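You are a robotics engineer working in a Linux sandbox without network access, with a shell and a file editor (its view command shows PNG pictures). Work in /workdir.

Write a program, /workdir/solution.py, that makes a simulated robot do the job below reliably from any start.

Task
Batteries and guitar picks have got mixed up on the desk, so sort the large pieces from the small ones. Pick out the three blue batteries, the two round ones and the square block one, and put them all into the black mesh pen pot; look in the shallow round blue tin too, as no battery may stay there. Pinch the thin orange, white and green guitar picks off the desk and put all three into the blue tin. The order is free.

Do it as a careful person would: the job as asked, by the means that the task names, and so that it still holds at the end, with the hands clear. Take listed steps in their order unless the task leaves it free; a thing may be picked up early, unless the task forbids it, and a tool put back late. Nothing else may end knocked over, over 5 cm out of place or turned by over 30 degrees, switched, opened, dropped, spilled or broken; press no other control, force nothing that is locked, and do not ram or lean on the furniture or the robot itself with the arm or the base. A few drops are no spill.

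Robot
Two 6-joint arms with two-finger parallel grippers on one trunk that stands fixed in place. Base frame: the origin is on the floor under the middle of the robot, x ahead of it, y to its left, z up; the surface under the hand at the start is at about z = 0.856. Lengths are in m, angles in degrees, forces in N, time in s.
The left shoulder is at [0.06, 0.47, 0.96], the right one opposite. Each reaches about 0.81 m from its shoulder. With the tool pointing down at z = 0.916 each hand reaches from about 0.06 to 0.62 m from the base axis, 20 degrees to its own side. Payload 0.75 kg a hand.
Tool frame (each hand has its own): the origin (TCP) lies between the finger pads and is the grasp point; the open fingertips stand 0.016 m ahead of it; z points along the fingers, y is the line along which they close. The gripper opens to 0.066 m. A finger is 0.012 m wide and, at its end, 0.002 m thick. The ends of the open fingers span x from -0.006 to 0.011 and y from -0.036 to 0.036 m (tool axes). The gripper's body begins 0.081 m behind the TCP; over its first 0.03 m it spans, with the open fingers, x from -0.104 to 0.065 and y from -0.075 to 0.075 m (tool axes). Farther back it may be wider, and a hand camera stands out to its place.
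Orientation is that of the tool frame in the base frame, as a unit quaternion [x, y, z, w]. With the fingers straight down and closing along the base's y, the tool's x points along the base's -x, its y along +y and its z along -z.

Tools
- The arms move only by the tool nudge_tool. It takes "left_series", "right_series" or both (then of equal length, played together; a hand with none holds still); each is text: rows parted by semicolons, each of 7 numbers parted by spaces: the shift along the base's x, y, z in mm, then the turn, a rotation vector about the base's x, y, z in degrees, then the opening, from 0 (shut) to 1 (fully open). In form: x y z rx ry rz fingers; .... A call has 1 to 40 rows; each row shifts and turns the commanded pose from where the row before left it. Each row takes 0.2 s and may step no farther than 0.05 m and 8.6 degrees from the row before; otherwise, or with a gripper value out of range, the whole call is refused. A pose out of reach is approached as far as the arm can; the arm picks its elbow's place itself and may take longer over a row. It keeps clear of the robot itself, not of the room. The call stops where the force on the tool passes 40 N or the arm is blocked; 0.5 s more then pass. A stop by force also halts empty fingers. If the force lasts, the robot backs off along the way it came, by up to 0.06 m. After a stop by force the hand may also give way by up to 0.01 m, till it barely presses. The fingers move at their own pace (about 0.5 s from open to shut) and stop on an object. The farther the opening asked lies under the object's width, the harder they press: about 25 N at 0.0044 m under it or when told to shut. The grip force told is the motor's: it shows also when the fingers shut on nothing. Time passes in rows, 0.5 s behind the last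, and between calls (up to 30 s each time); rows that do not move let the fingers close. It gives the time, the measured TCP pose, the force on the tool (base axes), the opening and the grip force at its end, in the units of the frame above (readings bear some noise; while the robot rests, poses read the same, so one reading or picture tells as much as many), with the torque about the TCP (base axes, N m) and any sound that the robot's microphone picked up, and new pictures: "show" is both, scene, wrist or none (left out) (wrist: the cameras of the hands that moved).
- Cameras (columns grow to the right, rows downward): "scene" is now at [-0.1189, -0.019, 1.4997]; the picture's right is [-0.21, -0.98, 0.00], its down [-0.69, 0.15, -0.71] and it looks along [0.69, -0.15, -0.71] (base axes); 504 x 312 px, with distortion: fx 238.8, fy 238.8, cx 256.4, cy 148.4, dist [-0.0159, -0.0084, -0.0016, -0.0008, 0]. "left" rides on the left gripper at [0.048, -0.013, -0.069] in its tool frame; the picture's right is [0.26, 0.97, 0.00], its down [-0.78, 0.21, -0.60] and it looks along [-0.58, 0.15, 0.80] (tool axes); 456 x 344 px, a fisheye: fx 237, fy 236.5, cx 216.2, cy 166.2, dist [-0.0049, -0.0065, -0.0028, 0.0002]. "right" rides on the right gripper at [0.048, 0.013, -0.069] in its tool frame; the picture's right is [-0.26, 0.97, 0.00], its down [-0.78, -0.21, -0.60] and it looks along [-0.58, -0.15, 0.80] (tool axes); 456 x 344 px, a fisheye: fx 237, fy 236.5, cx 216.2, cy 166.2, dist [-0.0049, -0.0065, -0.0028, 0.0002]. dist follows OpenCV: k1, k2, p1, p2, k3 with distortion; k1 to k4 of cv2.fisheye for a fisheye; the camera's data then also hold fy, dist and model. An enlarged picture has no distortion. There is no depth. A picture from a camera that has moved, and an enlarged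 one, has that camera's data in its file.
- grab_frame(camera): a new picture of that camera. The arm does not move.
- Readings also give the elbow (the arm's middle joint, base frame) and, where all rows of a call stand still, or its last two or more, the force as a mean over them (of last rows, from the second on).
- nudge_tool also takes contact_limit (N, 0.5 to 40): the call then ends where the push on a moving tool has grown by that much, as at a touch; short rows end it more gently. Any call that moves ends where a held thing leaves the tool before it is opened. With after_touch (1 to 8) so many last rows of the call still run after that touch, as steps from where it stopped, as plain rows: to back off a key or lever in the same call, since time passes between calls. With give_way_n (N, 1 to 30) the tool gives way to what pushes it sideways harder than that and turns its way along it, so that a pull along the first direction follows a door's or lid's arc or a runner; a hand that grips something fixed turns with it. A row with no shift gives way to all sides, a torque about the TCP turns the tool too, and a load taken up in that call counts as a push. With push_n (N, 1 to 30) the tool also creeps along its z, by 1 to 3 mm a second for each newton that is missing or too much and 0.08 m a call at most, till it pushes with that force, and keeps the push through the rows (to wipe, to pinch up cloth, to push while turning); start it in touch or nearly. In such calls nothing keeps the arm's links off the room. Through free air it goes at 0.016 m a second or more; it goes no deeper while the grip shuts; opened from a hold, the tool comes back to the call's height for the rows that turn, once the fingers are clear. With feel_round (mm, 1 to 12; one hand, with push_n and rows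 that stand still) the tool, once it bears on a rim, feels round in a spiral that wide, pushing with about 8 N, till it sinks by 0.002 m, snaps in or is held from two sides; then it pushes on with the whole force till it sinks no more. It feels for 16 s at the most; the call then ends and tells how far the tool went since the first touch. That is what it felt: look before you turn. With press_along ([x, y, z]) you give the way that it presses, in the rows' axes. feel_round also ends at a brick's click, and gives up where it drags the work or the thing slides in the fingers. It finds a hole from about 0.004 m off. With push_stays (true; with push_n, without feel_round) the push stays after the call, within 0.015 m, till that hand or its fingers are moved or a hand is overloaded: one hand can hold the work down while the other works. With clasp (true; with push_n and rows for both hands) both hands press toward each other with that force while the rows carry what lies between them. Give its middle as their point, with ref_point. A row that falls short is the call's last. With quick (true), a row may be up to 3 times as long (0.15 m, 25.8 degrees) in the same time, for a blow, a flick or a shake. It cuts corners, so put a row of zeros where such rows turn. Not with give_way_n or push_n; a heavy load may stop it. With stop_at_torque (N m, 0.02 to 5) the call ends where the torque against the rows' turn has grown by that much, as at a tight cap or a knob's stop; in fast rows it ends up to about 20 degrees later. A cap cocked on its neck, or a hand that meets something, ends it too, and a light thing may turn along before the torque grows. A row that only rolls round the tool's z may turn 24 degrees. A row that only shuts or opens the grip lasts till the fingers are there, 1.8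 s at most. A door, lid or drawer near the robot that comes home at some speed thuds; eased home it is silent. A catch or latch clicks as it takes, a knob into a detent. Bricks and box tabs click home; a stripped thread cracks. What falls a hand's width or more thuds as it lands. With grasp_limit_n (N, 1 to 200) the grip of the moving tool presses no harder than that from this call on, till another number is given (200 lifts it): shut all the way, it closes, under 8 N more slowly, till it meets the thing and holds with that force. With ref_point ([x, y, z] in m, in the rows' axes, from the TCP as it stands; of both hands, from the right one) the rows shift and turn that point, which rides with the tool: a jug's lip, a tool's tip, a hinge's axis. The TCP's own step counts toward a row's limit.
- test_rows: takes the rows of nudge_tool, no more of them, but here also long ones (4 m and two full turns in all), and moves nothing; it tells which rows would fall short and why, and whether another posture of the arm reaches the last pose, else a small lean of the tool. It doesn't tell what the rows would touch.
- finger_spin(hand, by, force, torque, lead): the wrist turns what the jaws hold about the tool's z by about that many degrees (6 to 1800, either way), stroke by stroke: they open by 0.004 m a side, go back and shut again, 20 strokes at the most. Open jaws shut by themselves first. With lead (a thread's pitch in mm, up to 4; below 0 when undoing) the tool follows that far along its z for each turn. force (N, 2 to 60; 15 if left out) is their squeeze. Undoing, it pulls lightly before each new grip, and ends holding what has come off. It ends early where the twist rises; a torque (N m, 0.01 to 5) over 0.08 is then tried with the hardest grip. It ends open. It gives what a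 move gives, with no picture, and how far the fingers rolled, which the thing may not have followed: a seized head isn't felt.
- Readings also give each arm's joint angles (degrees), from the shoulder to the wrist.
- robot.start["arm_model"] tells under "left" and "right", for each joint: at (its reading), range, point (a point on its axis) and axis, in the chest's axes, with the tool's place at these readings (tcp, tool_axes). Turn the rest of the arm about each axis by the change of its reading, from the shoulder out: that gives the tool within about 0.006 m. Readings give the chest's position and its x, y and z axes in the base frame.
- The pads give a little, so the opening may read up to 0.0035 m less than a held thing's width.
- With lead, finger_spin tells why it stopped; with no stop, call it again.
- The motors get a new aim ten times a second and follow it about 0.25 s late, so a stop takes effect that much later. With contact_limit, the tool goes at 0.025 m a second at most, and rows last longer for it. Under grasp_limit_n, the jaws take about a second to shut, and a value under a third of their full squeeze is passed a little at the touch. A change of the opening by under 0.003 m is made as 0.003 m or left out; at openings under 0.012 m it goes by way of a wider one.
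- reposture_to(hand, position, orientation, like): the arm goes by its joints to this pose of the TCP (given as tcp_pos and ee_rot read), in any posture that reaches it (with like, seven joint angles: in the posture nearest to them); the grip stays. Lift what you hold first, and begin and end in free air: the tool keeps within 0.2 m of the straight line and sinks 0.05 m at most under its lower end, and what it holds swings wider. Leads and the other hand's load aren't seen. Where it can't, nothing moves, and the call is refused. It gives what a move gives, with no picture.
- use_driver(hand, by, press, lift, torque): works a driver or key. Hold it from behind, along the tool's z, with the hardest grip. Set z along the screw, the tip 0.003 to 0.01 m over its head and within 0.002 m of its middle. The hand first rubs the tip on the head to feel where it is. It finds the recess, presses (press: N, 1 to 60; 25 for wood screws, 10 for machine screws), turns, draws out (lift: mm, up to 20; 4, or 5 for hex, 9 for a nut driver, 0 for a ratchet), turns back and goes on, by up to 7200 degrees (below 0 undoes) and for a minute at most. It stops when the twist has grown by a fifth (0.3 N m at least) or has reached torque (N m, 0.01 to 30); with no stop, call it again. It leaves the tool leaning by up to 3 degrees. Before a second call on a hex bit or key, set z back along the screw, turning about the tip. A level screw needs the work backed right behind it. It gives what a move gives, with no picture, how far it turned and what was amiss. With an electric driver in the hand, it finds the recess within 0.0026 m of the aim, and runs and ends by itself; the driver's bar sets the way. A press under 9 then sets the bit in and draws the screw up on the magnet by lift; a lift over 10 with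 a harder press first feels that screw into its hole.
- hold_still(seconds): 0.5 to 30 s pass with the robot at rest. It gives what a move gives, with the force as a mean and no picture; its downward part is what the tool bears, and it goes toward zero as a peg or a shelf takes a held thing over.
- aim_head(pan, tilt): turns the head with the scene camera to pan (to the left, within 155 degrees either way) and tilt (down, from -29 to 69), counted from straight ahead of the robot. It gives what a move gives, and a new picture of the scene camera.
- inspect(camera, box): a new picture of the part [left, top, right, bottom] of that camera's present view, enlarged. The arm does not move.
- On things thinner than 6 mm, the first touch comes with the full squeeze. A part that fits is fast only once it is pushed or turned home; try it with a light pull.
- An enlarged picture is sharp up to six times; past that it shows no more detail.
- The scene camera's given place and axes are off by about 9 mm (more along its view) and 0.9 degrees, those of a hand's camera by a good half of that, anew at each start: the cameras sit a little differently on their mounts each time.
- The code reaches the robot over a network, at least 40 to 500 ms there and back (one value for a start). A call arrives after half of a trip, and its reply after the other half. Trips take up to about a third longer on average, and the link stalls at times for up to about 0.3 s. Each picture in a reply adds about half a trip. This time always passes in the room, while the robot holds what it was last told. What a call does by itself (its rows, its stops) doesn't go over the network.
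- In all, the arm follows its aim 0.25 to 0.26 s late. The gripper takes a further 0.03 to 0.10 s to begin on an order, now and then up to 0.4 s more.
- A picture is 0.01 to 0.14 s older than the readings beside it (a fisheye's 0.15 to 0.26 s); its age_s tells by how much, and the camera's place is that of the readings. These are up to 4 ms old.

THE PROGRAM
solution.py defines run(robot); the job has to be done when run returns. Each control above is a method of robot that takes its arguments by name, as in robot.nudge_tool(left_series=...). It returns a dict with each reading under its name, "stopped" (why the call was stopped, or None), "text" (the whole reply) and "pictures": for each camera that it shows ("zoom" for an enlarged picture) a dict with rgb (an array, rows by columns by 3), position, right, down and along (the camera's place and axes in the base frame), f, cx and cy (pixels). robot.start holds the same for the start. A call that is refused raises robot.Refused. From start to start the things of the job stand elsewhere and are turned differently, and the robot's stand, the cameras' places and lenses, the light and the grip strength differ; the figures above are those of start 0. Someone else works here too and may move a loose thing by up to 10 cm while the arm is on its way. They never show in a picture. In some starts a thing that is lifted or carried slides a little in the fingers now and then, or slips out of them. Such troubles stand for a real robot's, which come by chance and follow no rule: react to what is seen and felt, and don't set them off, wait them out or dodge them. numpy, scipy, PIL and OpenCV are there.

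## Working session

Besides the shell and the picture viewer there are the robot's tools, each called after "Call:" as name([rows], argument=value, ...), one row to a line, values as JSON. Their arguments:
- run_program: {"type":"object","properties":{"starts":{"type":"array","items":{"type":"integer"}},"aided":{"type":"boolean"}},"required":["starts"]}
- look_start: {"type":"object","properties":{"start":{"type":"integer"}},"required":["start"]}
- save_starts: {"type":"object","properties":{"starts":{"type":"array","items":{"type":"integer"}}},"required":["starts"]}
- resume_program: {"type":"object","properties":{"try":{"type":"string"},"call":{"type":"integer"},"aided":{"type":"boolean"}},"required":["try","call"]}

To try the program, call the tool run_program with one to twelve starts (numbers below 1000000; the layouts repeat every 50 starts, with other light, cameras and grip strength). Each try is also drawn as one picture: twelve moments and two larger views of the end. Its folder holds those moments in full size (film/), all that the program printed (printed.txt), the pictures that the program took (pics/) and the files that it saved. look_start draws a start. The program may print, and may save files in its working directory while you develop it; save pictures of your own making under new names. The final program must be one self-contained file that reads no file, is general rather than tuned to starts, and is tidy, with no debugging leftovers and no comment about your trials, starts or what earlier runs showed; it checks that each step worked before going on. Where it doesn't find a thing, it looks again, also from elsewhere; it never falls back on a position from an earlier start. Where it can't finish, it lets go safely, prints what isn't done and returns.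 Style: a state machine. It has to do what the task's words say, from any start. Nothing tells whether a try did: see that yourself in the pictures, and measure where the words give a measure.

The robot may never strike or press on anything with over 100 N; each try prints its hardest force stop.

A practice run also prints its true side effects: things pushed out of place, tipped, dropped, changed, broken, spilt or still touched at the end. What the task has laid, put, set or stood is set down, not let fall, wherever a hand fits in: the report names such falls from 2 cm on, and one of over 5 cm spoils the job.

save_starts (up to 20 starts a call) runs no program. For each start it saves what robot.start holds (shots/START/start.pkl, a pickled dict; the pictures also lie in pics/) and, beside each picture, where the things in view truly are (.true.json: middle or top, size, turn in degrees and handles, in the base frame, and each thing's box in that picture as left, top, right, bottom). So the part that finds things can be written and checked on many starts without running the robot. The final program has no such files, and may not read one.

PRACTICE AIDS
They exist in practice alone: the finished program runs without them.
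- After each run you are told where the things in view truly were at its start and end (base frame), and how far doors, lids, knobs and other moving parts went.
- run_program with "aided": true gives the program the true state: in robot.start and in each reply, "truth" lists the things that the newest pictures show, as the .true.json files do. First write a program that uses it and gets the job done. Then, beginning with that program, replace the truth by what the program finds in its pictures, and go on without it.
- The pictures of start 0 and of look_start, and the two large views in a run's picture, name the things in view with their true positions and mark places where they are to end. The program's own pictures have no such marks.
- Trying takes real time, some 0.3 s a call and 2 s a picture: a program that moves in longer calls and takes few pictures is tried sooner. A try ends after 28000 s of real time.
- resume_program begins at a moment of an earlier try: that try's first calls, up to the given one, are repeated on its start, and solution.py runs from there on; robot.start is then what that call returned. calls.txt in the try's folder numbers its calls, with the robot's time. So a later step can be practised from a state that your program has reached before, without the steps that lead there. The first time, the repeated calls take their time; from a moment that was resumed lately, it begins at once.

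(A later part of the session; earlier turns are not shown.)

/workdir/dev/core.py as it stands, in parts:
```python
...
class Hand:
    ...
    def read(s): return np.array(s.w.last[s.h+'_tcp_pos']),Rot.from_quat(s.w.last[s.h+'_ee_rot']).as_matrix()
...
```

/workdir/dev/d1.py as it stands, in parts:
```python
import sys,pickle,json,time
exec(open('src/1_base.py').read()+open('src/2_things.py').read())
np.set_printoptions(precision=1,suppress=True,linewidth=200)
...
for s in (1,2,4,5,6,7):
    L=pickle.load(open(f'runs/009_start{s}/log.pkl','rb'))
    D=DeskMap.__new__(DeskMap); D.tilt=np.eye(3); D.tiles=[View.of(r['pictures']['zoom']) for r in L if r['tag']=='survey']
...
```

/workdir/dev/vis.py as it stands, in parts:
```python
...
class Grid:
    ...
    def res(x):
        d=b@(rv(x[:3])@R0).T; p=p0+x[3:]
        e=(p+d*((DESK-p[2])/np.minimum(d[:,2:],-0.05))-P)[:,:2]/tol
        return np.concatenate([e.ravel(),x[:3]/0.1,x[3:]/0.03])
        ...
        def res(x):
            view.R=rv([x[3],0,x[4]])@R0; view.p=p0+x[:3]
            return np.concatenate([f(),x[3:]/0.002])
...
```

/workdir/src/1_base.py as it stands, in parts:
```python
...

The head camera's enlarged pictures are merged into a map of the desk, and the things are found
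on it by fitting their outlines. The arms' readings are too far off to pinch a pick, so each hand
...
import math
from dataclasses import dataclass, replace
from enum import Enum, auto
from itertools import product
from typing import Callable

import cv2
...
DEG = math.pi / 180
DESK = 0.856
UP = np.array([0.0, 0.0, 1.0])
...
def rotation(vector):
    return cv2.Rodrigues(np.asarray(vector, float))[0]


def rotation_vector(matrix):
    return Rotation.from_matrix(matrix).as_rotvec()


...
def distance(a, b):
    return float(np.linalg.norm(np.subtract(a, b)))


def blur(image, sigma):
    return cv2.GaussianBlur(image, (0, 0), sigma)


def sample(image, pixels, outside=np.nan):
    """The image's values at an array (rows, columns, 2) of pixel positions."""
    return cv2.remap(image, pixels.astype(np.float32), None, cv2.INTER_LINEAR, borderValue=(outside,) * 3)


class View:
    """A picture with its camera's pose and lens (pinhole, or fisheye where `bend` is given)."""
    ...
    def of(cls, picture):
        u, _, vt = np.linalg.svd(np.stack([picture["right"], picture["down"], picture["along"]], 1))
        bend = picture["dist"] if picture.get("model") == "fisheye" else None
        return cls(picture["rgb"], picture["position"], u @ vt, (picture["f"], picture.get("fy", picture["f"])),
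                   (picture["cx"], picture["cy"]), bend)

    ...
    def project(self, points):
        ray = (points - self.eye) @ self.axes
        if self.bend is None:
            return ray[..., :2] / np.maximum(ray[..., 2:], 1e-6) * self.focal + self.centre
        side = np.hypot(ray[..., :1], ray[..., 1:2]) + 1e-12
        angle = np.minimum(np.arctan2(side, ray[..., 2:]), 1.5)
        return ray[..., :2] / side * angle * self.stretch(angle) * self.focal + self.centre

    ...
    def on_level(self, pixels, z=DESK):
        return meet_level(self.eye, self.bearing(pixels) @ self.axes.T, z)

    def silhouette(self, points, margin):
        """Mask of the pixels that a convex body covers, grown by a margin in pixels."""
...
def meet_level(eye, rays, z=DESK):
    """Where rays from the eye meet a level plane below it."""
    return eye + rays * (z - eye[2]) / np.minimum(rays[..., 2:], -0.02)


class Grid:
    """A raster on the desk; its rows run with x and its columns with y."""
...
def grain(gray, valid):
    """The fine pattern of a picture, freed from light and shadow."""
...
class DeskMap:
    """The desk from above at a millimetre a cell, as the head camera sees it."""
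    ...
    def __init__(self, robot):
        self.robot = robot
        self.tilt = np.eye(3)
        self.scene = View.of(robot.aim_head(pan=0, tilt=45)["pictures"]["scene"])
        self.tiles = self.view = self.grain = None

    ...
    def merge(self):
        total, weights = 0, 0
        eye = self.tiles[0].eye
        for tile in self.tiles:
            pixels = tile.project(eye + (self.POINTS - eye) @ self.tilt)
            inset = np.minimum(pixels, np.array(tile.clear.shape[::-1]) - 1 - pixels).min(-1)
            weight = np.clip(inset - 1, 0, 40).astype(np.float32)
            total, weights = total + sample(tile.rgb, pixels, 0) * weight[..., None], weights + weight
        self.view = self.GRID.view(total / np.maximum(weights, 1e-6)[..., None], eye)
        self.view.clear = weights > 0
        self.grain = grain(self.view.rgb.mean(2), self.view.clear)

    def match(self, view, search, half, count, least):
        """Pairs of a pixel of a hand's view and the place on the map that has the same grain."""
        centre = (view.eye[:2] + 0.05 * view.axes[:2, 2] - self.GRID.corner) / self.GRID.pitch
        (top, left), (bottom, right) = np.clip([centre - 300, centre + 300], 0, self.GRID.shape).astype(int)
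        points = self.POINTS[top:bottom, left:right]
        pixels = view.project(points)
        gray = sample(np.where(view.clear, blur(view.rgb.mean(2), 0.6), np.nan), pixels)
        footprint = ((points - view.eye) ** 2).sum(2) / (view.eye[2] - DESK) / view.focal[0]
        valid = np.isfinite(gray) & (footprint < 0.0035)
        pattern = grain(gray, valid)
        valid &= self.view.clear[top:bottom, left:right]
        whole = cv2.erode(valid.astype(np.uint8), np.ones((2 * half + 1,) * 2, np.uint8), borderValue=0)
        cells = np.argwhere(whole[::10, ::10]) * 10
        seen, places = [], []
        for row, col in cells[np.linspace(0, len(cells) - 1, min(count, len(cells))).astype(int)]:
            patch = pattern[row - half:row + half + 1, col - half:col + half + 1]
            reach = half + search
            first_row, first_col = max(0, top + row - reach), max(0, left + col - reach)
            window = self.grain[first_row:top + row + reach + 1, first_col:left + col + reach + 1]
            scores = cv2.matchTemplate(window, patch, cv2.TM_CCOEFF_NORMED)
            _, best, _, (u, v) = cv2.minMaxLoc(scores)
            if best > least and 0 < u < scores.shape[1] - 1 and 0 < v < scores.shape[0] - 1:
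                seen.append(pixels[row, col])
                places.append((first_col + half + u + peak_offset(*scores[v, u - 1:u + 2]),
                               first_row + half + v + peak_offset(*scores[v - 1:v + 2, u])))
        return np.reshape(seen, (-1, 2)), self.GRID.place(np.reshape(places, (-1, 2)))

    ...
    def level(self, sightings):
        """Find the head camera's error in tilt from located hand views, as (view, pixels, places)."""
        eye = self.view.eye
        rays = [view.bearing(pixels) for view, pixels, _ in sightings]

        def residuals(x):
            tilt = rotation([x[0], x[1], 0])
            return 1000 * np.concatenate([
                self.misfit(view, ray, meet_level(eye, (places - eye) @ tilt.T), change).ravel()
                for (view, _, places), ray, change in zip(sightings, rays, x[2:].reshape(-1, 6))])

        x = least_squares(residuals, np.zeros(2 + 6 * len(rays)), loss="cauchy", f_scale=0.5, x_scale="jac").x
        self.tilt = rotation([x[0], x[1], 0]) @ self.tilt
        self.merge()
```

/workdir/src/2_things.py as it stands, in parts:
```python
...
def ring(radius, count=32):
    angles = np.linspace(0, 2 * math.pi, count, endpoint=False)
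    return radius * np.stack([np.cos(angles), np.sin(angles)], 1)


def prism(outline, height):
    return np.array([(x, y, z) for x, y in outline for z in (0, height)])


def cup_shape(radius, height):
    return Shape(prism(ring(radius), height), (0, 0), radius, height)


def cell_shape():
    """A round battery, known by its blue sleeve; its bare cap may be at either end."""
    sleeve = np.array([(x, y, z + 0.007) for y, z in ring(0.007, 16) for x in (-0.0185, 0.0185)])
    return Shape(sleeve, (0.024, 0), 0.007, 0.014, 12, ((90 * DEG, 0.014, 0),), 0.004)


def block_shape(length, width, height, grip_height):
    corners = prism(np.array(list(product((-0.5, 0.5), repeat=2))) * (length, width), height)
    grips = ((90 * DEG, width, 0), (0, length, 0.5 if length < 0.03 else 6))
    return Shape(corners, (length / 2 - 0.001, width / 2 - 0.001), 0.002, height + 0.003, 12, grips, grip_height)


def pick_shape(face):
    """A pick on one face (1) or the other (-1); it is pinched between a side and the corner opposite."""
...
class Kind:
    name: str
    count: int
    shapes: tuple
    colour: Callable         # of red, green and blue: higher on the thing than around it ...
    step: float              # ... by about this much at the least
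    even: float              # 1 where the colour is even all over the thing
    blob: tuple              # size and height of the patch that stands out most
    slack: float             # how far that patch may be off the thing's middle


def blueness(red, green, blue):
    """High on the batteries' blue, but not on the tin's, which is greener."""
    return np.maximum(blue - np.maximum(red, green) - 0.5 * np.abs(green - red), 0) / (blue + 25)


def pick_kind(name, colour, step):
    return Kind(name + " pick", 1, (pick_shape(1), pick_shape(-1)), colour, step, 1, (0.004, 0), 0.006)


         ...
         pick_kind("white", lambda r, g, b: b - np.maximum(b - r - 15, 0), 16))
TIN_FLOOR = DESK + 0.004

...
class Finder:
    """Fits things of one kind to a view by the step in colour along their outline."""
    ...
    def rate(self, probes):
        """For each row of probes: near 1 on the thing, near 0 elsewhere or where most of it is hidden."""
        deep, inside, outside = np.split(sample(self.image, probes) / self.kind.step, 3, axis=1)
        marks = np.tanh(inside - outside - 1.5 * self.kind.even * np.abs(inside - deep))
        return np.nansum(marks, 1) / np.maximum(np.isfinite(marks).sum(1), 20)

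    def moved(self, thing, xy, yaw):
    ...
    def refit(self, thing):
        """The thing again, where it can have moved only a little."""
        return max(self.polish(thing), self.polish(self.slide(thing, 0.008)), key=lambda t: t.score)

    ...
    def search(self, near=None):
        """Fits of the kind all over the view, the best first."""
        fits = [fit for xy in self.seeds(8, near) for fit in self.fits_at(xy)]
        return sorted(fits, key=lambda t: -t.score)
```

```bash
cd /workdir && python - <<'E'
p='src/2_things.py'; s=open(p).read()
s=s.replace("np.maximum(blue - np.maximum(red, green) - 0.5 * np.abs(green - red), 0) / (blue + 25)","(blue - np.maximum(red, green) - 0.5 * np.abs(green - red)) / (np.maximum(blue, red) + 25)")
s=s.replace('''    colour: Callable         # of red, green and blue: higher on the thing than around it ...
    step: float              # ... by about this much at the least
''','''    colour: Callable         # a measure made of red, green and blue ...
    level: float             # ... that is over this on the thing
    step: float              # ... and lower by this much or more around it
''')
a=s.index("def pick_kind"); b=s.index("TIN_FLOOR =")
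s=s[:a]+'''def pick_kind(name, colour, level, step):
    return Kind(name + " pick", 1, (pick_shape(1), pick_shape(-1)), colour, level, step, 1, (0.004, 0), 0.006)


POT = Kind("pen pot", 1, (cup_shape(0.040, 0.098),), lambda r, g, b: -np.log(r + g + b + 40),
           -6.0, 0.3, 0, (0.016, 0), 0.028)
TIN = Kind("tin", 1, (cup_shape(0.040, 0.022),), lambda r, g, b: (g + b - 2 * r) / (g + b + 30),
           0.2, 0.25, 0, (0.022, 0.011), 0.028)
CELL = Kind("round battery", 2, (cell_shape(),), blueness, 0.08, 0.15, 0, (0.006, 0.007), 0.014)
BLOCK = Kind("block battery", 1, (block_shape(0.026, 0.017, 0.045, 0.028), block_shape(0.045, 0.026, 0.017, 0.005),
                                  block_shape(0.045, 0.017, 0.026, 0.008)),
             blueness, 0.1, 0.15, 0, (0.011, 0.018), 0.02)
BATTERIES = (CELL, BLOCK)
PICKS = (pick_kind("orange", lambda r, g, b: 0.7 * r + 0.3 * g - b, 50, 35),
         pick_kind("green", lambda r, g, b: g - np.maximum(r, b), 30, 40),
         pick_kind("white", lambda r, g, b: b - np.maximum(b - r - 15, 0), 80, 16))
'''+s[b:]
s=s.replace('''        deep, inside, outside = np.split(sample(self.image, probes) / self.kind.step, 3, axis=1)
        marks = np.tanh(inside - outside - 1.5 * self.kind.even * np.abs(inside - deep))
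        return np.nansum(marks, 1) / np.maximum(np.isfinite(marks).sum(1), 20)
''','''        kind = self.kind
        deep, inside, outside = np.split(sample(self.image, probes), 3, axis=1)
        marks = np.tanh((inside - outside - 1.5 * kind.even * np.abs(inside - deep)) / kind.step)
        seen = np.maximum(np.isfinite(marks).sum(1), 20)
        return np.nansum(marks, 1) / seen * np.minimum(2 * (deep > kind.level).sum(1) / seen, 1)
''')
open(p,'w').write(s)
E
python dev/d1.py | grep -v pick | cut -c1-110
cat > dev/d3.py <<'E'
import sys,pickle,json,time
exec(open('src/1_base.py').read()+open('src/2_things.py').read())
np.set_printoptions(precision=2,suppress=True,linewidth=200)
Vs=[]
for s in (1,2,4,5,6,7):
    L=pickle.load(open(f'runs/009_start{s}/log.pkl','rb'))
    D=DeskMap.__new__(DeskMap); D.tilt=np.eye(3); D.tiles=[View.of(r['pictures']['zoom']) for r in L if r['tag']=='survey']; D.merge(); Vs.append(D.view)
F=[Finder(V,POT) for V in Vs]; T=[f.search()[0] for f in F]
for rb,rt,h in product((0.039,0.040,0.041),(0.039,0.040,0.041),(0.096,0.098,0.1)):
    sh=replace(POT.shapes[0],corners=np.vstack([prism(ring(rb),0),prism(ring(rt),0)+UP*h]))
    sc=np.array([f.refit(replace(t,shape=sh)).score for f,t in zip(F,T)]); 
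    if sc.mean()>0.68: print(rb,rt,h,sc,sc.mean().round(3))
E
python dev/d3.py
```

```text
start 1 merge 0.32
  pen pot        0.05s 0.56 (554,-67) s0 | 0.44 (676,224) s0 | 0.35 (428,-65) s0 | 0.34 (439,-444) s0
  tin            0.04s 0.88 (427,-64) s0 | 0.11 (491,85) s0 | 0.08 (729,2) s0 | 0.02 (379,-363) s0
  round battery  0.08s 0.86 (427,-70) s0 | 0.85 (429,-385) s0 | 0.76 (666,-132) s0 | 0.63 (481,115) s0
  block battery  0.33s 0.98 (487,110) s1 | 0.72 (669,-122) s1 | 0.49 (627,-117) s0 | 0.24 (415,-74) s1
start 2 merge 0.30
  pen pot        0.05s 0.86 (565,-3) s0 | 0.44 (686,292) s0 | 0.39 (617,290) s0 | 0.37 (490,-392) s0
  tin            0.04s 0.96 (448,-3) s0 | 0.12 (519,206) s0 | 0.07 (395,-299) s0 | 0.03 (462,-319) s0
  round battery  0.09s 0.99 (438,-296) s0 | 0.85 (448,-8) s0 | 0.59 (532,178) s0 | 0.57 (560,188) s0
  block battery  0.33s 0.99 (523,181) s0 | 0.63 (695,-62) s1 | 0.57 (676,-53) s2 | 0.35 (453,-2) s0
start 4 merge 0.30
  pen pot        0.04s 0.84 (490,61) s0 | 0.46 (673,226) s0 | 0.41 (591,411) s0 | 0.36 (600,232) s0
  tin            0.04s 0.95 (427,-62) s0 | 0.11 (657,-95) s0 | 0.03 (473,-277) s0 | 0.00 (605,206) s0
  round battery  0.09s 0.93 (624,-88) s0 | 0.86 (428,-68) s0 | 0.76 (628,109) s0 | 0.72 (446,-298) s0
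  block battery  0.35s 1.00 (587,108) s0 | 0.93 (615,104) s1 | 0.50 (632,-90) s2 | 0.27 (427,-306) s2
start 5 merge 0.29
  pen pot        0.04s 0.81 (554,49) s0 | 0.48 (685,338) s0 | 0.35 (433,45) s0 | 0.35 (610,333) s0
  tin            0.04s 0.94 (437,48) s0 | 0.16 (556,256) s0 | 0.08 (376,-110) s0 | 0.00 (617,319) s0
  round battery  0.09s 0.97 (353,-84) s0 | 0.66 (537,266) s0 | 0.58 (556,291) s0 | 0.54 (688,-18) s0
  block battery  0.33s 0.98 (530,272) s0 | 0.66 (678,1) s2 | 0.53 (685,-26) s0 | 0.36 (456,50) s1
start 6 merge 0.31
  pen pot        0.04s 0.75 (547,46) s0 | 0.45 (665,344) s0 | 0.34 (602,341) s0 | 0.33 (657,421) s0
  tin            0.04s 0.94 (431,46) s0 | 0.04 (533,-153) s0 | 0.04 (565,-165) s0 | 0.00 (328,-289) s0
  round battery  0.08s 0.83 (509,-164) s0 | 0.72 (456,112) s0 | 0.51 (685,-28) s0 | -0.00 (563,-129) s0
  block battery  0.33s 0.96 (452,114) s0 | 0.52 (688,-30) s2 | 0.45 (684,-4) s1 | 0.43 (451,47) s1
start 7 merge 0.28
  pen pot        0.04s 0.80 (491,116) s0 | 0.39 (675,281) s0 | 0.35 (620,280) s0 | 0.30 (494,-468) s0
  tin            0.04s 0.93 (438,-9) s0 | 0.24 (478,183) s0 | 0.07 (650,-2) s0 | 0.02 (529,-127) s0
  round battery  0.09s 0.93 (636,-36) s0 | 0.90 (498,-315) s0 | 0.60 (456,200) s0 | -0.00 (513,-158) s0
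  block battery  0.34s 0.93 (451,202) s0 | 0.51 (644,-39) s2 | 0.26 (422,-18) s2 | 0.25 (444,-9) s0
0.039 0.039 0.1 [0.56 0.79 0.76 0.74 0.7  0.73] 0.712
0.039 0.04 0.096 [0.59 0.77 0.74 0.73 0.65 0.64] 0.687
0.039 0.04 0.098 [0.5  0.86 0.82 0.78 0.74 0.77] 0.745
0.039 0.04 0.1 [0.61 0.87 0.86 0.83 0.74 0.82] 0.789
0.039 0.041 0.096 [0.51 0.87 0.8  0.78 0.75 0.79] 0.75
0.039 0.041 0.098 [0.55 0.9  0.83 0.82 0.77 0.85] 0.787
0.039 0.041 0.1 [0.62 0.88 0.9  0.82 0.83 0.89] 0.823
0.04 0.039 0.098 [0.55 0.77 0.75 0.73 0.71 0.74] 0.708
0.04 0.039 0.1 [0.55 0.81 0.82 0.77 0.71 0.76] 0.738
0.04 0.04 0.096 [0.57 0.8  0.81 0.74 0.71 0.75] 0.732
0.04 0.04 0.098 [0.56 0.86 0.84 0.81 0.75 0.8 ] 0.772
0.04 0.04 0.1 [0.59 0.86 0.88 0.84 0.8  0.88] 0.808
0.04 0.041 0.096 [0.53 0.87 0.83 0.76 0.76 0.83] 0.764
0.04 0.041 0.098 [0.55 0.88 0.88 0.81 0.76 0.87] 0.791
0.04 0.041 0.1 [0.56 0.83 0.9  0.78 0.82 0.91] 0.799
0.041 0.039 0.096 [0.56 0.75 0.73 0.7  0.69 0.7 ] 0.689
0.041 0.039 0.098 [0.55 0.78 0.75 0.73 0.72 0.76] 0.715
0.041 0.039 0.1 [0.57 0.77 0.83 0.77 0.72 0.79] 0.74
0.041 0.04 0.096 [0.54 0.82 0.82 0.74 0.72 0.78] 0.738
0.041 0.04 0.098 [0.56 0.84 0.85 0.8  0.71 0.83] 0.766
0.041 0.04 0.1 [0.52 0.84 0.87 0.79 0.8  0.9 ] 0.786
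0.041 0.041 0.096 [0.47 0.84 0.8  0.76 0.73 0.83] 0.738
0.041 0.041 0.098 [0.48 0.83 0.87 0.76 0.79 0.89] 0.77
0.041 0.041 0.1 [0.45 0.77 0.84 0.71 0.77 0.9 ] 0.739
```

View /workdir/dev/t.png

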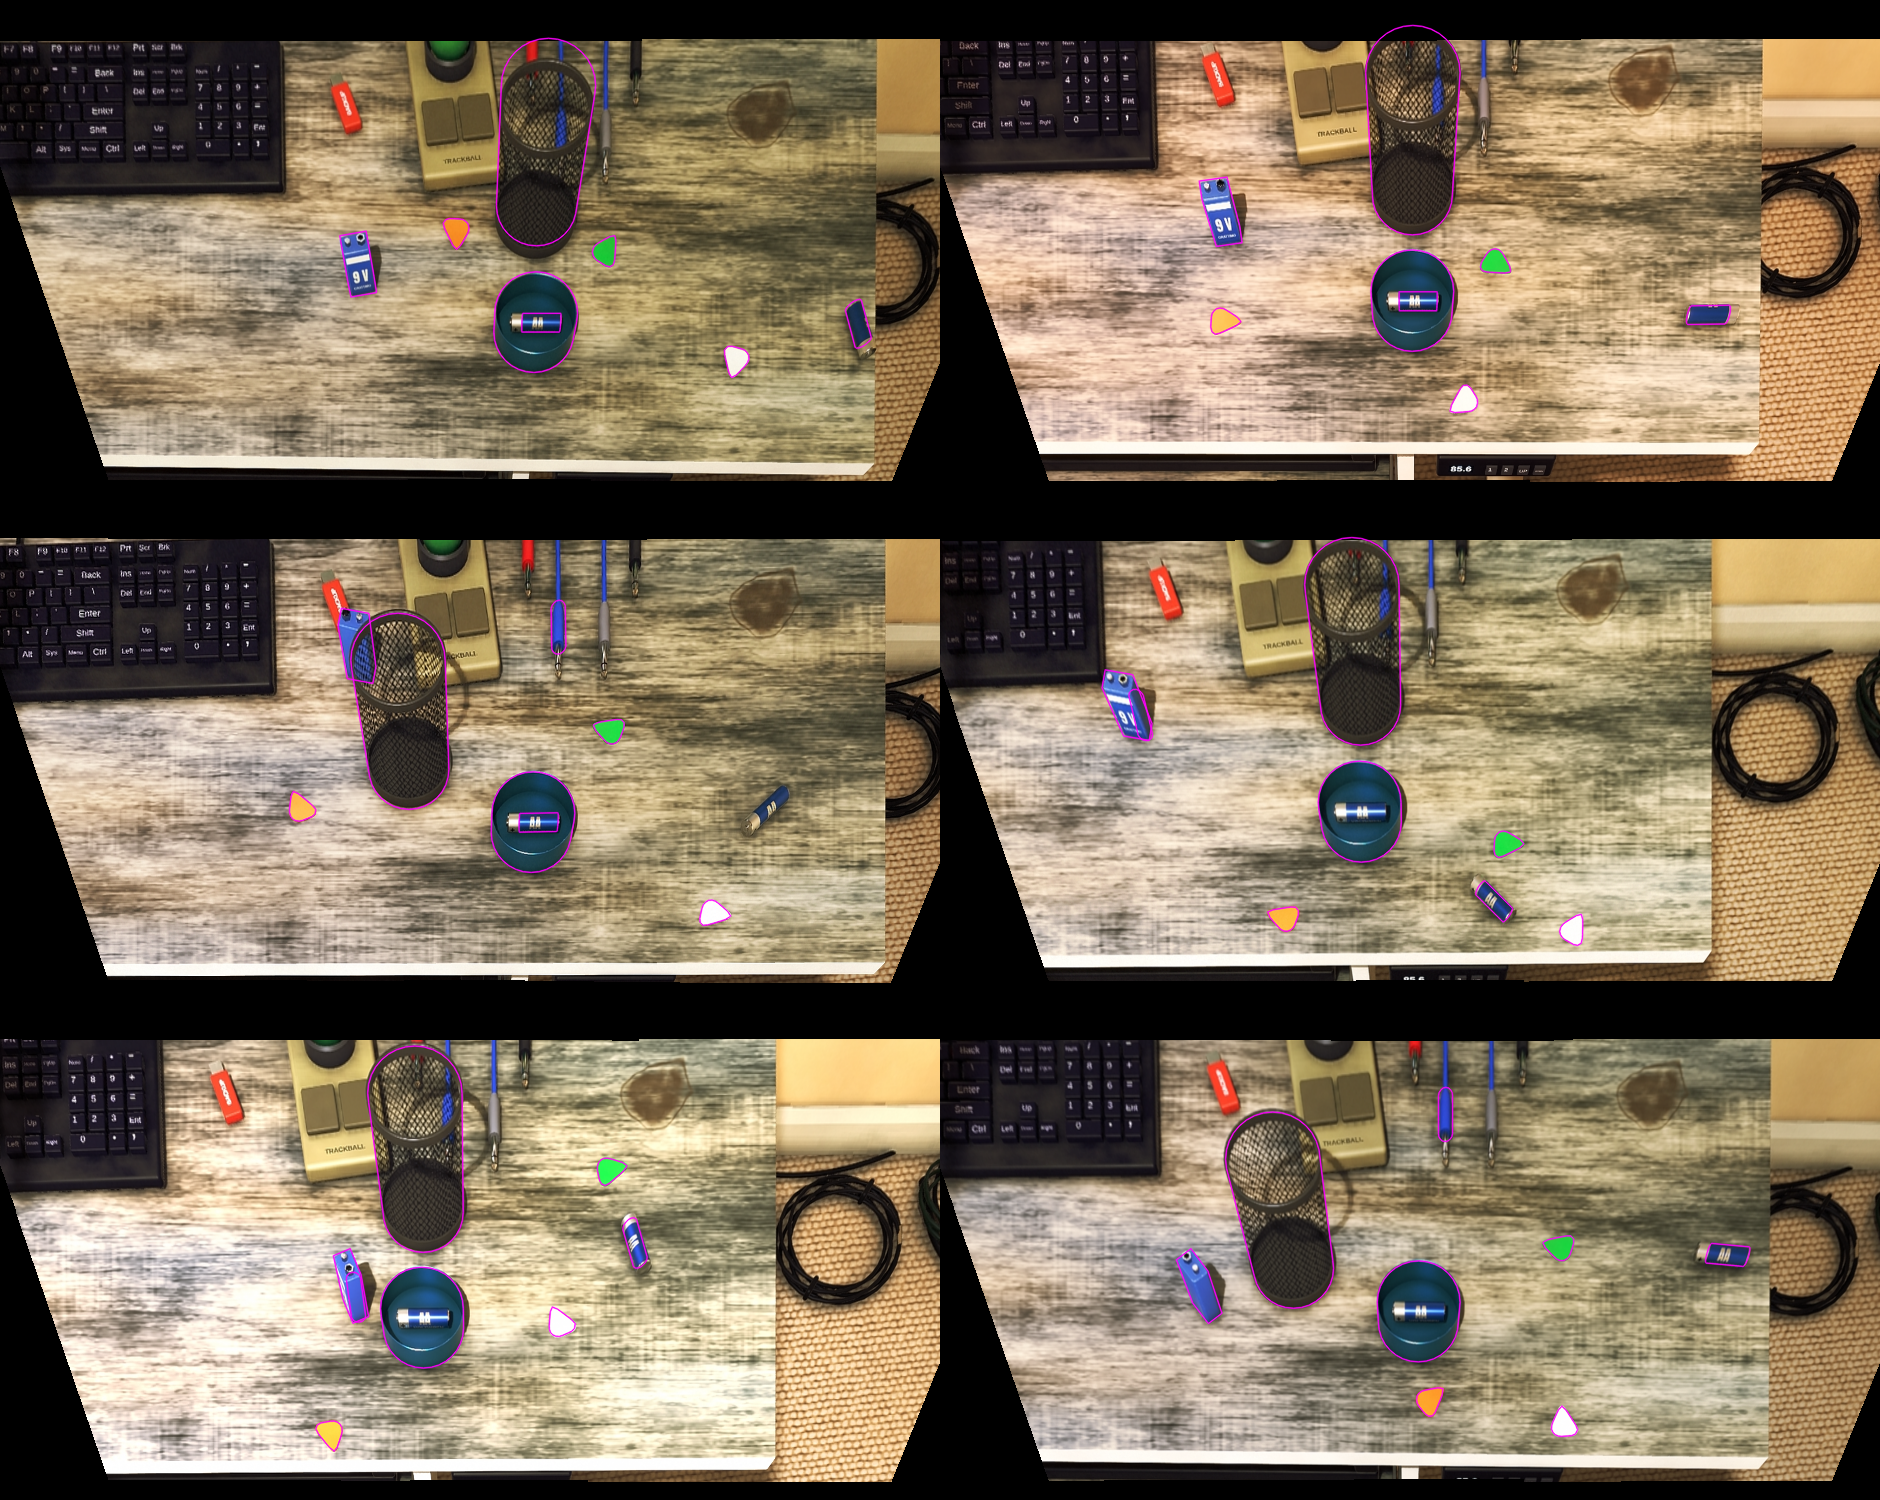

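```bash
cd /workdir && python - <<'E'
p='src/1_base.py'; s=open(p).read()
s=s.replace("from dataclasses import dataclass, replace\n","from collections import Counter\nfrom dataclasses import dataclass, replace\n")
s=s.replace("from typing import Callable\n","from typing import Callable, NamedTuple\n")
s=s.replace("self.tiles = self.view = self.grain = None","self.tiles = self.view = self.grain = self.known = None")
s=s.replace('''        self.grain = grain(self.view.rgb.mean(2), self.view.clear)
''','''
    def learn_grain(self):
        self.known = self.view.clear
        self.grain = grain(self.view.rgb.mean(2), self.known)
''')
s=s.replace("valid &= self.view.clear[top:bottom, left:right]","valid &= self.known[top:bottom, left:right]")
s=s.replace('''        self.tilt = rotation([x[0], x[1], 0]) @ self.tilt
        self.merge()
''','''        self.tilt = rotation([x[0], x[1], 0]) @ self.tilt
        self.merge()
        self.learn_grain()
''')
open(p,'w').write(s)
E
cat > src/2_things.py <<'E'
# ---------------------------------------------------------------------------------------------
# The things of the job, and finding them in a view

@dataclass(frozen=True, eq=False)
class Shape:
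    """One way that a thing can rest, in its own frame, which has its origin under its middle."""

    face: np.ndarray         # corners of the convex part that bears the thing's colour
    body: np.ndarray         # corners of all that it may take up
    half: tuple              # seen from above it fits in this rectangle ...
    radius: float            # ... grown by this radius
    yaws: int = 1            # steps of 15 degrees until it looks the same again
    grips: tuple = ()        # (direction to close along, width there, cost)
    grip_height: float = 0.0

    @property
    def height(self):
        return self.body[:, 2].max()


def ring(radius, count=32):
    angles = np.linspace(0, 2 * math.pi, count, endpoint=False)
    return radius * np.stack([np.cos(angles), np.sin(angles)], 1)


def prism(outline, *heights):
    return np.array([(x, y, z) for x, y in outline for z in heights])


def cup_shape(foot, rim, height):
    corners = np.vstack([prism(ring(foot), 0), prism(ring(rim), height)])
    return Shape(corners, corners, (0, 0), rim)


def cell_shape():
    """A round battery is known by its blue sleeve; its bare cap may be at either end."""
    def rod(length):
        return prism(ring(0.007, 16) + (0, 0.007), -length / 2, length / 2)[:, [2, 0, 1]]

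    return Shape(rod(0.037), rod(0.060), (0.023, 0), 0.007, 12, ((90 * DEG, 0.014, 0),), 0.0035)


def block_shape(length, width, height, grip_height):
    outline = np.array(list(product((-0.5, 0.5), repeat=2))) * (length, width)
    grips = ((90 * DEG, width, 0), (0, length, 0.5 if length < 0.03 else 6))
    return Shape(prism(outline, 0, height), prism(outline * 1.05, 0, height + 0.003),
                 (length / 2, width / 2), 0.001, 12, grips, grip_height)


def pick_shape(side):
    """A pick on one side (1) or the other (-1). It is pinched between an edge and the corner opposite."""
    radii = np.array([17.5, 13.9, 11.2, 9.8, 9.3, 9.4, 10.4, 12.3, 15.0, 15.3, 13.8, 12.3,
                      11.6, 12.0, 12.7, 13.1, 13.3, 12.8, 11.9, 11.0, 10.6, 11.0, 12.1, 14.7]) / 1000
    corners = prism(ring(1, 24) * radii[:, None] * (1, side), 0, 0.0012)
    grips = ((side * 65 * DEG, 0.0225, 0), (side * 122 * DEG, 0.026, 0.4), (0, 0.029, 1.5))
    return Shape(corners, corners, (0, 0), 0.015, 24, grips)


@dataclass(frozen=True, eq=False)
class Kind:
    name: str
    shapes: tuple
    colour: Callable         # a measure made of red, green and blue ...
    level: float             # ... that is over this on the thing
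    step: float              # ... and lower by this much or more around it
    spot: tuple              # size and height of the patch that stands out most
    slack: float             # how far that patch may be off the thing's middle
    least: float             # the score that counts as found
    plain: bool = False      # it has one even colour
    count: int = 1


def darkness(red, green, blue):
    return -np.log(red + green + blue + 40)


def tealness(red, green, blue):
    return (green + blue - 2 * red) / (green + blue + 30)


def blueness(red, green, blue):
    """High on the batteries' blue, but not on the tin's, which is greener."""
    return (blue - np.maximum(red, green) - 0.5 * np.abs(green - red)) / (np.maximum(blue, red) + 25)


def pick_kind(name, colour, level, step):
    return Kind(name + " pick", (pick_shape(-1), pick_shape(1)), colour, level, step, (0.004, 0), 0.006, 0.7, True)


POT = Kind("pen pot", (cup_shape(0.0395, 0.041, 0.0995),), darkness, -6.0, 0.3, (0.016, 0), 0.01, 0.6)
TIN = Kind("tin", (cup_shape(0.040, 0.040, 0.022),), tealness, 0.2, 0.25, (0.02, 0.011), 0.01, 0.6)
CELL = Kind("round battery", (cell_shape(),), blueness, 0.08, 0.15, (0.007, 0.007), 0.014, 0.6, count=2)
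BLOCK = Kind("block battery", (block_shape(0.026, 0.017, 0.045, 0.028), block_shape(0.045, 0.026, 0.017, 0.005),
                               block_shape(0.045, 0.017, 0.026, 0.008)),
             blueness, 0.1, 0.15, (0.011, 0.018), 0.02, 0.7)
BATTERIES = (CELL, BLOCK)
PICKS = (pick_kind("orange", lambda red, green, blue: 0.7 * red + 0.3 * green - blue, 50, 35),
         pick_kind("green", lambda red, green, blue: green - np.maximum(red, blue), 30, 40),
         pick_kind("white", lambda red, green, blue: np.minimum(blue, red + 15), 80, 16))
WALL = {POT: 0.005, TIN: 0.002}
TIN_FLOOR = DESK + 0.004


@dataclass(frozen=True, eq=False)
class Thing:
    kind: Kind
    shape: Shape
    place: np.ndarray        # under its middle
    yaw: float = 0.0
    score: float = 0.0

    def placed(self, points):
        return points @ rotation(UP * self.yaw).T + self.place

    def body(self):
        return self.placed(self.shape.body)

    def apart(self, other):
        return distance(self.place[:2], other.place[:2])

    def inside(self, cup):
        return cup is not None and self.apart(cup) < cup.shape.radius


def best_of(things):
    return max(things, key=lambda thing: thing.score, default=None)


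class Finder:
    """Fits things of one kind to a view by the step in colour along their outline."""

    SEED_PITCH = 0.002
    SEED_POINTS = Grid((0.27, -0.45), (235, 440), SEED_PITCH).points()

    def __init__(self, view, kind, pot=None, tin=None):
        self.view, self.kind, self.tin = view, kind, tin
        self.colour = blur(kind.colour(*cv2.split(view.rgb)), 0.6)
        self.colour[~view.clear] = np.nan
        self.image = self.colour.copy()
        if pot is not None and kind is not POT:
            self.image[view.silhouette(pot.body(), 1)] = np.nan

    def probes(self, thing):
        """Pixels on three rings (well inside, inside and outside the outline), and pixels per metre."""
        hull = cv2.convexHull(self.view.project(thing.placed(thing.shape.face)).astype(np.float32))[:, 0]
        sides = np.roll(hull, -1, 0) - hull
        lengths = np.hypot(*sides.T) + 1e-6
        ends = np.cumsum(lengths)
        stops = (np.arange(48) + 0.5) / 48 * ends[-1]
        side = np.searchsorted(ends, stops)
        along = sides[side] / lengths[side, None]
        edge = hull[side] + along * (stops - ends[side] + lengths[side])[:, None]
        depth = self.view.eye - thing.place
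        scale = self.view.focal[0] / (depth[2] if self.view.bend is None else np.linalg.norm(depth))
        outward = along[:, ::-1] * (1, -1) * max(1.4, 0.0012 * scale)
        return np.concatenate([edge - 2.5 * outward, edge - outward, edge + outward]), scale

    def rate(self, probes):
        """For each row of probes: near 1 on the thing, near 0 elsewhere or where most of it is hidden."""
        kind = self.kind
        deep, inside, outside = np.split(sample(self.image, probes), 3, axis=1)
        marks = np.tanh((inside - outside - 1.5 * kind.plain * np.abs(inside - deep)) / kind.step)
        seen = np.maximum(np.isfinite(marks).sum(1), 20)
        return np.nansum(marks, 1) / seen * np.minimum(2 * (deep > kind.level).sum(1) / seen, 1)

    def rated(self, thing):
        return replace(thing, score=float(self.rate(self.probes(thing)[0][None])[0]))

    def in_sight(self, thing):
        """The share of the thing's outline that the view can show."""
        return np.isfinite(sample(self.image, self.probes(thing)[0][None])).mean()

    def moved(self, thing, xy, yaw):
        in_tin = self.tin is not None and self.kind not in WALL and distance(xy, self.tin.place[:2]) < 0.036
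        return replace(thing, place=np.append(xy, TIN_FLOOR if in_tin else DESK), yaw=yaw)

    def slide(self, thing, slack):
        """The best place within the slack, without turning the thing."""
        probes, scale = self.probes(thing)
        steps = np.arange(-slack, slack + 1e-6, 0.002) * scale
        shifts = np.stack(np.meshgrid(steps, steps), -1).reshape(-1, 1, 2)
        scores = self.rate(probes + shifts)
        middle = thing.place + UP * thing.shape.height / 2
        place = self.view.on_level(self.view.project(middle) + shifts[scores.argmax(), 0], middle[2])
        return replace(self.moved(thing, place[:2], thing.yaw), score=scores.max())

    def polish(self, thing):
        best = self.rated(thing)
        moves = np.concatenate([np.eye(3), -np.eye(3)]) * (1, 1, 60)
        for step in (0.002, 0.001, 0.0005, 0.00025):
            for _ in range(6):
                better = best_of(self.rated(self.moved(best, best.place[:2] + move[:2], best.yaw + move[2]))
                                 for move in moves * step if best.shape.yaws > 1 or not move[2])
                if better.score <= best.score:
                    break
                best = better
        return best

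    def refit(self, thing):
        """The thing again, close to where it is taken to be."""
        return best_of([self.polish(thing), self.polish(self.slide(thing, 0.008))])

    def fits_at(self, xy):
        """For each shape of the kind, the best fit about a place."""
        fits = []
        for shape in self.kind.shapes:
            offsets = list(product((-0.016, 0, 0.016), repeat=2)) if shape.yaws == 1 else [(0, 0)]
            starts = (self.moved(Thing(self.kind, shape, None), np.add(xy, offset), k * 15 * DEG)
                      for offset in offsets for k in range(shape.yaws))
            fits.append(self.polish(best_of(self.slide(start, self.kind.slack) for start in starts)))
        return fits

    def seeds(self):
        """The places where the kind's colour stands out most."""
        view, kind, points = self.view, self.kind, self.SEED_POINTS
        plan = sample(self.image, view.project(points))
        valid = np.isfinite(plan) & (np.linalg.norm(points - view.eye, axis=2) < 3 * (view.eye[2] - DESK))
        plan = np.where(valid, np.maximum(plan, kind.level), np.float32(kind.level))
        sigma = kind.spot[0] / self.SEED_PITCH
        mean, around = blur(plan, sigma), blur(plan, 3 * sigma)
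        if kind.plain:
            stands_out = mean - 0.4 * around - 2 * np.sqrt(np.maximum(blur(plan ** 2, sigma) - mean ** 2, 0))
        else:
            stands_out = mean - around
        peaks = stands_out == cv2.dilate(stands_out, np.ones((int(4 * sigma) | 1,) * 2))
        peaks &= valid & (mean > kind.level + 0.03 * kind.step)
        best = points[peaks][np.argsort(-stands_out[peaks])[:10]]
        return meet_level(view.eye, best - view.eye, DESK + kind.spot[1])[:, :2]

    def is_cable(self, thing):
        """Whether a fit lies on a blue cable or its plug: little of it is blue, or a thin line runs on."""
        covered = self.image[self.view.silhouette(thing.placed(thing.shape.face), 0)]
        if (covered > self.kind.level).sum() < 0.3 * covered.size:
            return True
        for end in (-1, 1):
            along, across = np.meshgrid(np.linspace(0.026, 0.046, 11), np.linspace(-0.01, 0.01, 21))
            points = thing.placed(np.stack([end * along, across, np.full_like(along, 0.004)], -1))
            widths = (sample(self.colour, self.view.project(points)) > self.kind.level).sum(0)
            if thing.kind is CELL and ((widths > 0) & (widths < 11)).mean() > 0.7:
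                return True
        return False

    def search(self):
        """All good fits of the kind in the view."""
        fits = [fit for xy in self.seeds() for fit in self.fits_at(xy) if fit.score > self.kind.least]
        return [fit for fit in fits if not (self.kind in BATTERIES and self.is_cable(fit))]


def find_loose_things(view, kinds, pot, tin):
    """The batteries and picks of these kinds that a view shows outside the pot, each spot taken once."""
    def merit(fit):
        return fit.score + 0.12 * (fit.shape is BLOCK.shapes[0])

    found = []
    for fit in sorted((fit for kind in kinds for fit in Finder(view, kind, pot, tin).search()), key=merit)[::-1]:
        middle = np.round(view.project(fit.body().mean(0))).astype(int)
        column, row = np.clip(middle, 0, np.array(view.clear.shape[::-1]) - 1)
        taken = any(view.silhouette(other.placed(other.shape.face), 2)[row, column] for other in found)
        if not taken and not fit.inside(pot) and sum(other.kind is fit.kind for other in found) < fit.kind.count:
            found.append(fit)
    return found


E
cat > src/3_arm.py <<'E'
# ---------------------------------------------------------------------------------------------
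# The gripper's shape, and finding its camera's place on it

TIP = np.array([0.001, 0.0, 0.016])     # the fingertips' ends, from the tool's origin
FULL_OPENING = 0.066
DOWN = np.diag([-1.0, 1.0, -1.0])


class Pose(NamedTuple):
    tip: np.ndarray
    axes: np.ndarray

    def placed(self, points):
        return points @ self.axes.T + self.tip

    def own(self, points):
        return (points - self.tip) @ self.axes


def tool_axes(heading, lean=0.0, roll=0.0):
    """Fingers that close across the heading and point down, leaning out along it and rolled to its left."""
    return rotation(UP * heading) @ rotation([roll, 0, 0]) @ rotation([0, -lean, 0]) @ DOWN


def finger_points(opening, side):
    back = np.linspace(0, 0.09, 16)
    half = np.interp(back, (0, 0.051, 0.073, 0.082), (0.005, 0.0205, 0.029, 0.026))
    inner = opening / 2 + 0.085 * back
    outer = opening / 2 + np.interp(back, (0, 0.055, 0.09), (0.0015, 0.0245, 0.028))
    return np.concatenate([np.stack([k * half, side * y, -back], 1) for k in (-1, 0, 1) for y in (inner, outer)])


def both_fingers(opening):
    return np.concatenate([finger_points(opening, -1), finger_points(opening, 1)])


def plate(x_range, y_half, back):
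    return prism(product(np.linspace(*x_range, 5), np.linspace(-y_half, y_half, 7)), -back)


HOUSING = np.concatenate([plate((-0.035, 0.035), 0.075, 0.091), plate((0.035, 0.068), 0.03, 0.082),
                          plate((-0.104, -0.035), 0.045, 0.097), prism(ring(0.045, 12), -0.14, -0.18, -0.216)])


def fingertip_outline(opening, side):
    """Points and tangents of a fingertip's outline as the hand's camera sees it."""
    outer = np.array([0.005, side * (opening / 2 + 0.00145), 0])
    near = np.array([0.005, side * opening / 2, 0])
    far = np.array([-0.0049, side * (opening / 2 - 0.0001), -0.00045])
    chain = [outer + (0.0037, side * 0.0062, -0.016), outer, near, far, far + (-0.0054, side * 0.0016, -0.016)]
    points, tangents = [], []
    for start, end, count in zip(chain, chain[1:], (14, 2, 12, 12)):
        points.append(start + (np.arange(count)[:, None] + 0.5) / count * (end - start))
        tangents.append(np.tile((end - start) / distance(start, end), (count, 1)))
    return np.concatenate(points), np.concatenate(tangents)


def fit_fingertips(view, opening):
    """Correct a view's pose, given in the hand's frame, by the dark fingertips. Tells whether they fit."""
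    gray = view.rgb.mean(2)
    level = np.log(blur(gray, 0.7) + 15)
    zoom = view.focal[0] / 237

    def outline(side):
        points, tangents = fingertip_outline(opening, side)
        pixels = view.project(points)
        normals = (view.project(points + 1e-4 * tangents) - pixels)[:, ::-1] * (1, -1)
        normals *= np.sign(((pixels - pixels.mean(0)) * normals).sum()) / np.hypot(*normals.T)[:, None]
        return points, pixels, normals

    def solve(errors):
        eye, axes = view.eye, view.axes

        def residuals(x):
            view.eye, view.axes = eye + x[:3], rotation([x[3], 0, x[4]]) @ axes
            return np.concatenate([errors(), x[3:] / 0.002])

        return residuals(least_squares(residuals, np.zeros(5), loss="soft_l1", x_scale=0.01).x)[:-2]

    for reach in (int(34 * zoom), int(6 * zoom)):
        ends, seen = [], []
        for points, pixels, normals in map(outline, (-1, 1)):
            size = (2 * reach + 1,) * 2
            scores = sum(np.tanh((cv2.getRectSubPix(level, size, tuple(pixel + step))
                                  - cv2.getRectSubPix(level, size, tuple(pixel - step))) / 0.7)
                         for pixel, step in zip(pixels, 1.5 * zoom * normals))
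            ends.append(points[14:16].mean(0))
            seen.append(pixels[14:16].mean(0) + cv2.minMaxLoc(scores)[3] - reach)
        solve(lambda: 0.2 * (view.project(np.array(ends)) - seen).ravel())
    steps = np.arange(-12, 13) * 0.25 * math.sqrt(zoom)
    for _ in range(2):
        points, pixels, normals = map(np.concatenate, zip(outline(-1), outline(1)))
        rises = np.maximum(np.diff(sample(gray, pixels[:, None] + steps[:, None] * normals[:, None], 0)), 0)
        edges = (rises ** 2 @ (steps[1:] + steps[:-1]) / 2) / ((rises ** 2).sum(1) + 1e-6)
        sharp = rises.sum(1) > 25
        if sharp.mean() < 0.7:
            return False
        misses = solve(lambda: 3 * (((view.project(points) - pixels) * normals).sum(1) - edges)[sharp]) / 3
    return np.sqrt(np.mean(misses ** 2)) < 0.4 * zoom


# ---------------------------------------------------------------------------------------------
# An arm

UPPER_ARM, FOREARM, HAND = 0.3059, 0.300, 0.200
WRIST_TO_TOOL = np.array([[0.0, 0, 1], [0, 1, 0], [-1, 0, 0]])
JOINT_PLAY = np.array([0.1, 0.8, 0.4, 0.15, 0.15, 0.15]) * DEG     # by which friction holds a joint back


class Trouble(Exception):
    """A step did not go as it should."""


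def forearm_axes(joints):
    return rotation(UP * joints[0]) @ rotation([0, joints[2] - joints[1], 0])


def with_wrist(joints, axes):
    """The waist, shoulder and elbow angles given, followed by the wrist angles that give these tool axes."""
    m = forearm_axes(joints).T @ axes @ WRIST_TO_TOOL.T
    return np.array([*joints[:3], math.atan2(m[1, 0], -m[2, 0]), math.acos(np.clip(m[0, 0], -1, 1)),
                     math.atan2(m[0, 1], m[0, 2])])


def eased(count):
    steps = np.arange(1, count + 1) / count
    return steps * steps * (3 - 2 * steps)


class Arm:
    def __init__(self, robot, side, desk):
        self.robot, self.side, self.desk = robot, side, desk
        self.sign = 1 if side == "left" else -1
        self.shoulder = np.array([0.06, 0.47 * self.sign, 0.96])
        self.reply = robot.start
        self.grip = 1.0
        self.play = np.zeros(6)                             # from -1 to 1: the way each joint last went
        self.shift, self.turn = np.zeros(3), np.eye(3)      # from the pose as read to the true one
        self.load = None                                    # corners of the held thing, in the hand's frame
        self.pairs = None                                   # grain matches of the latest view
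        view, read = View.of(robot.start["pictures"][side]), self.read()
        self.camera = Pose(read.own(view.eye), read.axes.T @ view.axes)

    def read(self):
        axes = Rotation.from_quat(self.reply[self.side + "_ee_rot"]).as_matrix()
        return Pose(self.reply[self.side + "_tcp_pos"] + axes @ TIP, axes)

    def pose(self):
        return self.corrected(self.read())

    def corrected(self, read):
        return Pose(read.tip + self.shift, self.turn @ read.axes)

    @property
    def opening(self):
        return self.reply[self.side + "_gripper_width"]

    def holds(self):
        return self.load is not None and self.opening > 0.008

    def heading_to(self, place):
        return math.atan2(place[1] - self.shoulder[1], place[0] - self.shoulder[0])

    def wrist(self, pose):
        """The wrist's centre, from the shoulder."""
        return pose.tip - self.shift - self.turn.T @ pose.axes @ (TIP + UP * HAND) - self.shoulder

    def stretch(self, pose):
        return float(np.linalg.norm(self.wrist(pose)))

    def joints(self, pose):
        x, y, z = self.wrist(pose)
        span = min(math.hypot(x, y, z), 0.595)
        rise = math.acos((UPPER_ARM ** 2 + span ** 2 - FOREARM ** 2) / (2 * UPPER_ARM * span))
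        bend = math.acos((span ** 2 - UPPER_ARM ** 2 - FOREARM ** 2) / (2 * UPPER_ARM * FOREARM))
        return with_wrist([math.atan2(y, x), math.atan2(z, math.hypot(x, y)) + rise, bend], self.turn.T @ pose.axes)

    def tool(self, joints):
        """The tool's origin and axes, as they would be read at these joint angles."""
        forearm = forearm_axes(joints)
        axes = (forearm @ rotation([joints[3], 0, 0]) @ rotation([0, joints[4], 0]) @ rotation([joints[5], 0, 0])
                @ WRIST_TO_TOOL)
        elbow = rotation(UP * joints[0]) @ [UPPER_ARM * math.cos(joints[1]), 0, UPPER_ARM * math.sin(joints[1])]
        return self.shoulder + elbow + FOREARM * forearm[:, 0] + HAND * axes[:, 2], axes

    def pose_at(self, joints):
        origin, axes = self.tool(joints)
        return self.corrected(Pose(origin + axes @ TIP, axes))

    def lifted(self, joints, rise, fold=0.0):
        """These angles with the arm raised at the shoulder and drawn in at the elbow, the tool turned as before."""
        return with_wrist(joints[:3] + (0, rise + fold / 2, fold), self.tool(joints)[1])

    def play_rows(self, rows, look):
        """Send rows of shifts and turns; with look, returns the located view at their end."""
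        rows = list(rows) + [np.zeros(6)] * (2 if look else 1)
        for first in range(0, len(rows), 40):
            series = ";".join(" ".join("%.3f" % value for value in (*row[:3] * 1000, *row[3:] / DEG, self.grip))
                              for row in rows[first:first + 40])
            show = "wrist" if look and first + 40 >= len(rows) else "none"
            self.reply = self.robot.nudge_tool(**{self.side + "_series": series}, show=show)
            if self.load is not None and not self.holds():
                raise Trouble("the %s hand has lost its load" % self.side)
            if self.reply["stopped"]:
                self.play[:] = 0
                raise Trouble("the %s arm was stopped: %s" % (self.side, self.reply["stopped"]))
        return self.locate(self.reply["pictures"][self.side]) if look else None

    def follow(self, path, look=False):
        """Go through joint angles, a row each, leading every joint by its play in the way that it goes."""
        here = self.joints(self.pose())
        origin, axes = self.tool(here + self.play * JOINT_PLAY)
        rows = []
        for joints in path:
            self.play = np.clip(self.play + (joints - here) / (0.04 * DEG), -1, 1)
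            next_origin, next_axes = self.tool(joints + self.play * JOINT_PLAY)
            shift, turn = next_origin - origin, rotation_vector(next_axes @ axes.T)
            parts = 1 + int(max(np.linalg.norm(shift) / 0.048, np.linalg.norm(turn) / (8.4 * DEG)))
            rows += [np.concatenate([shift, turn]) / parts] * parts
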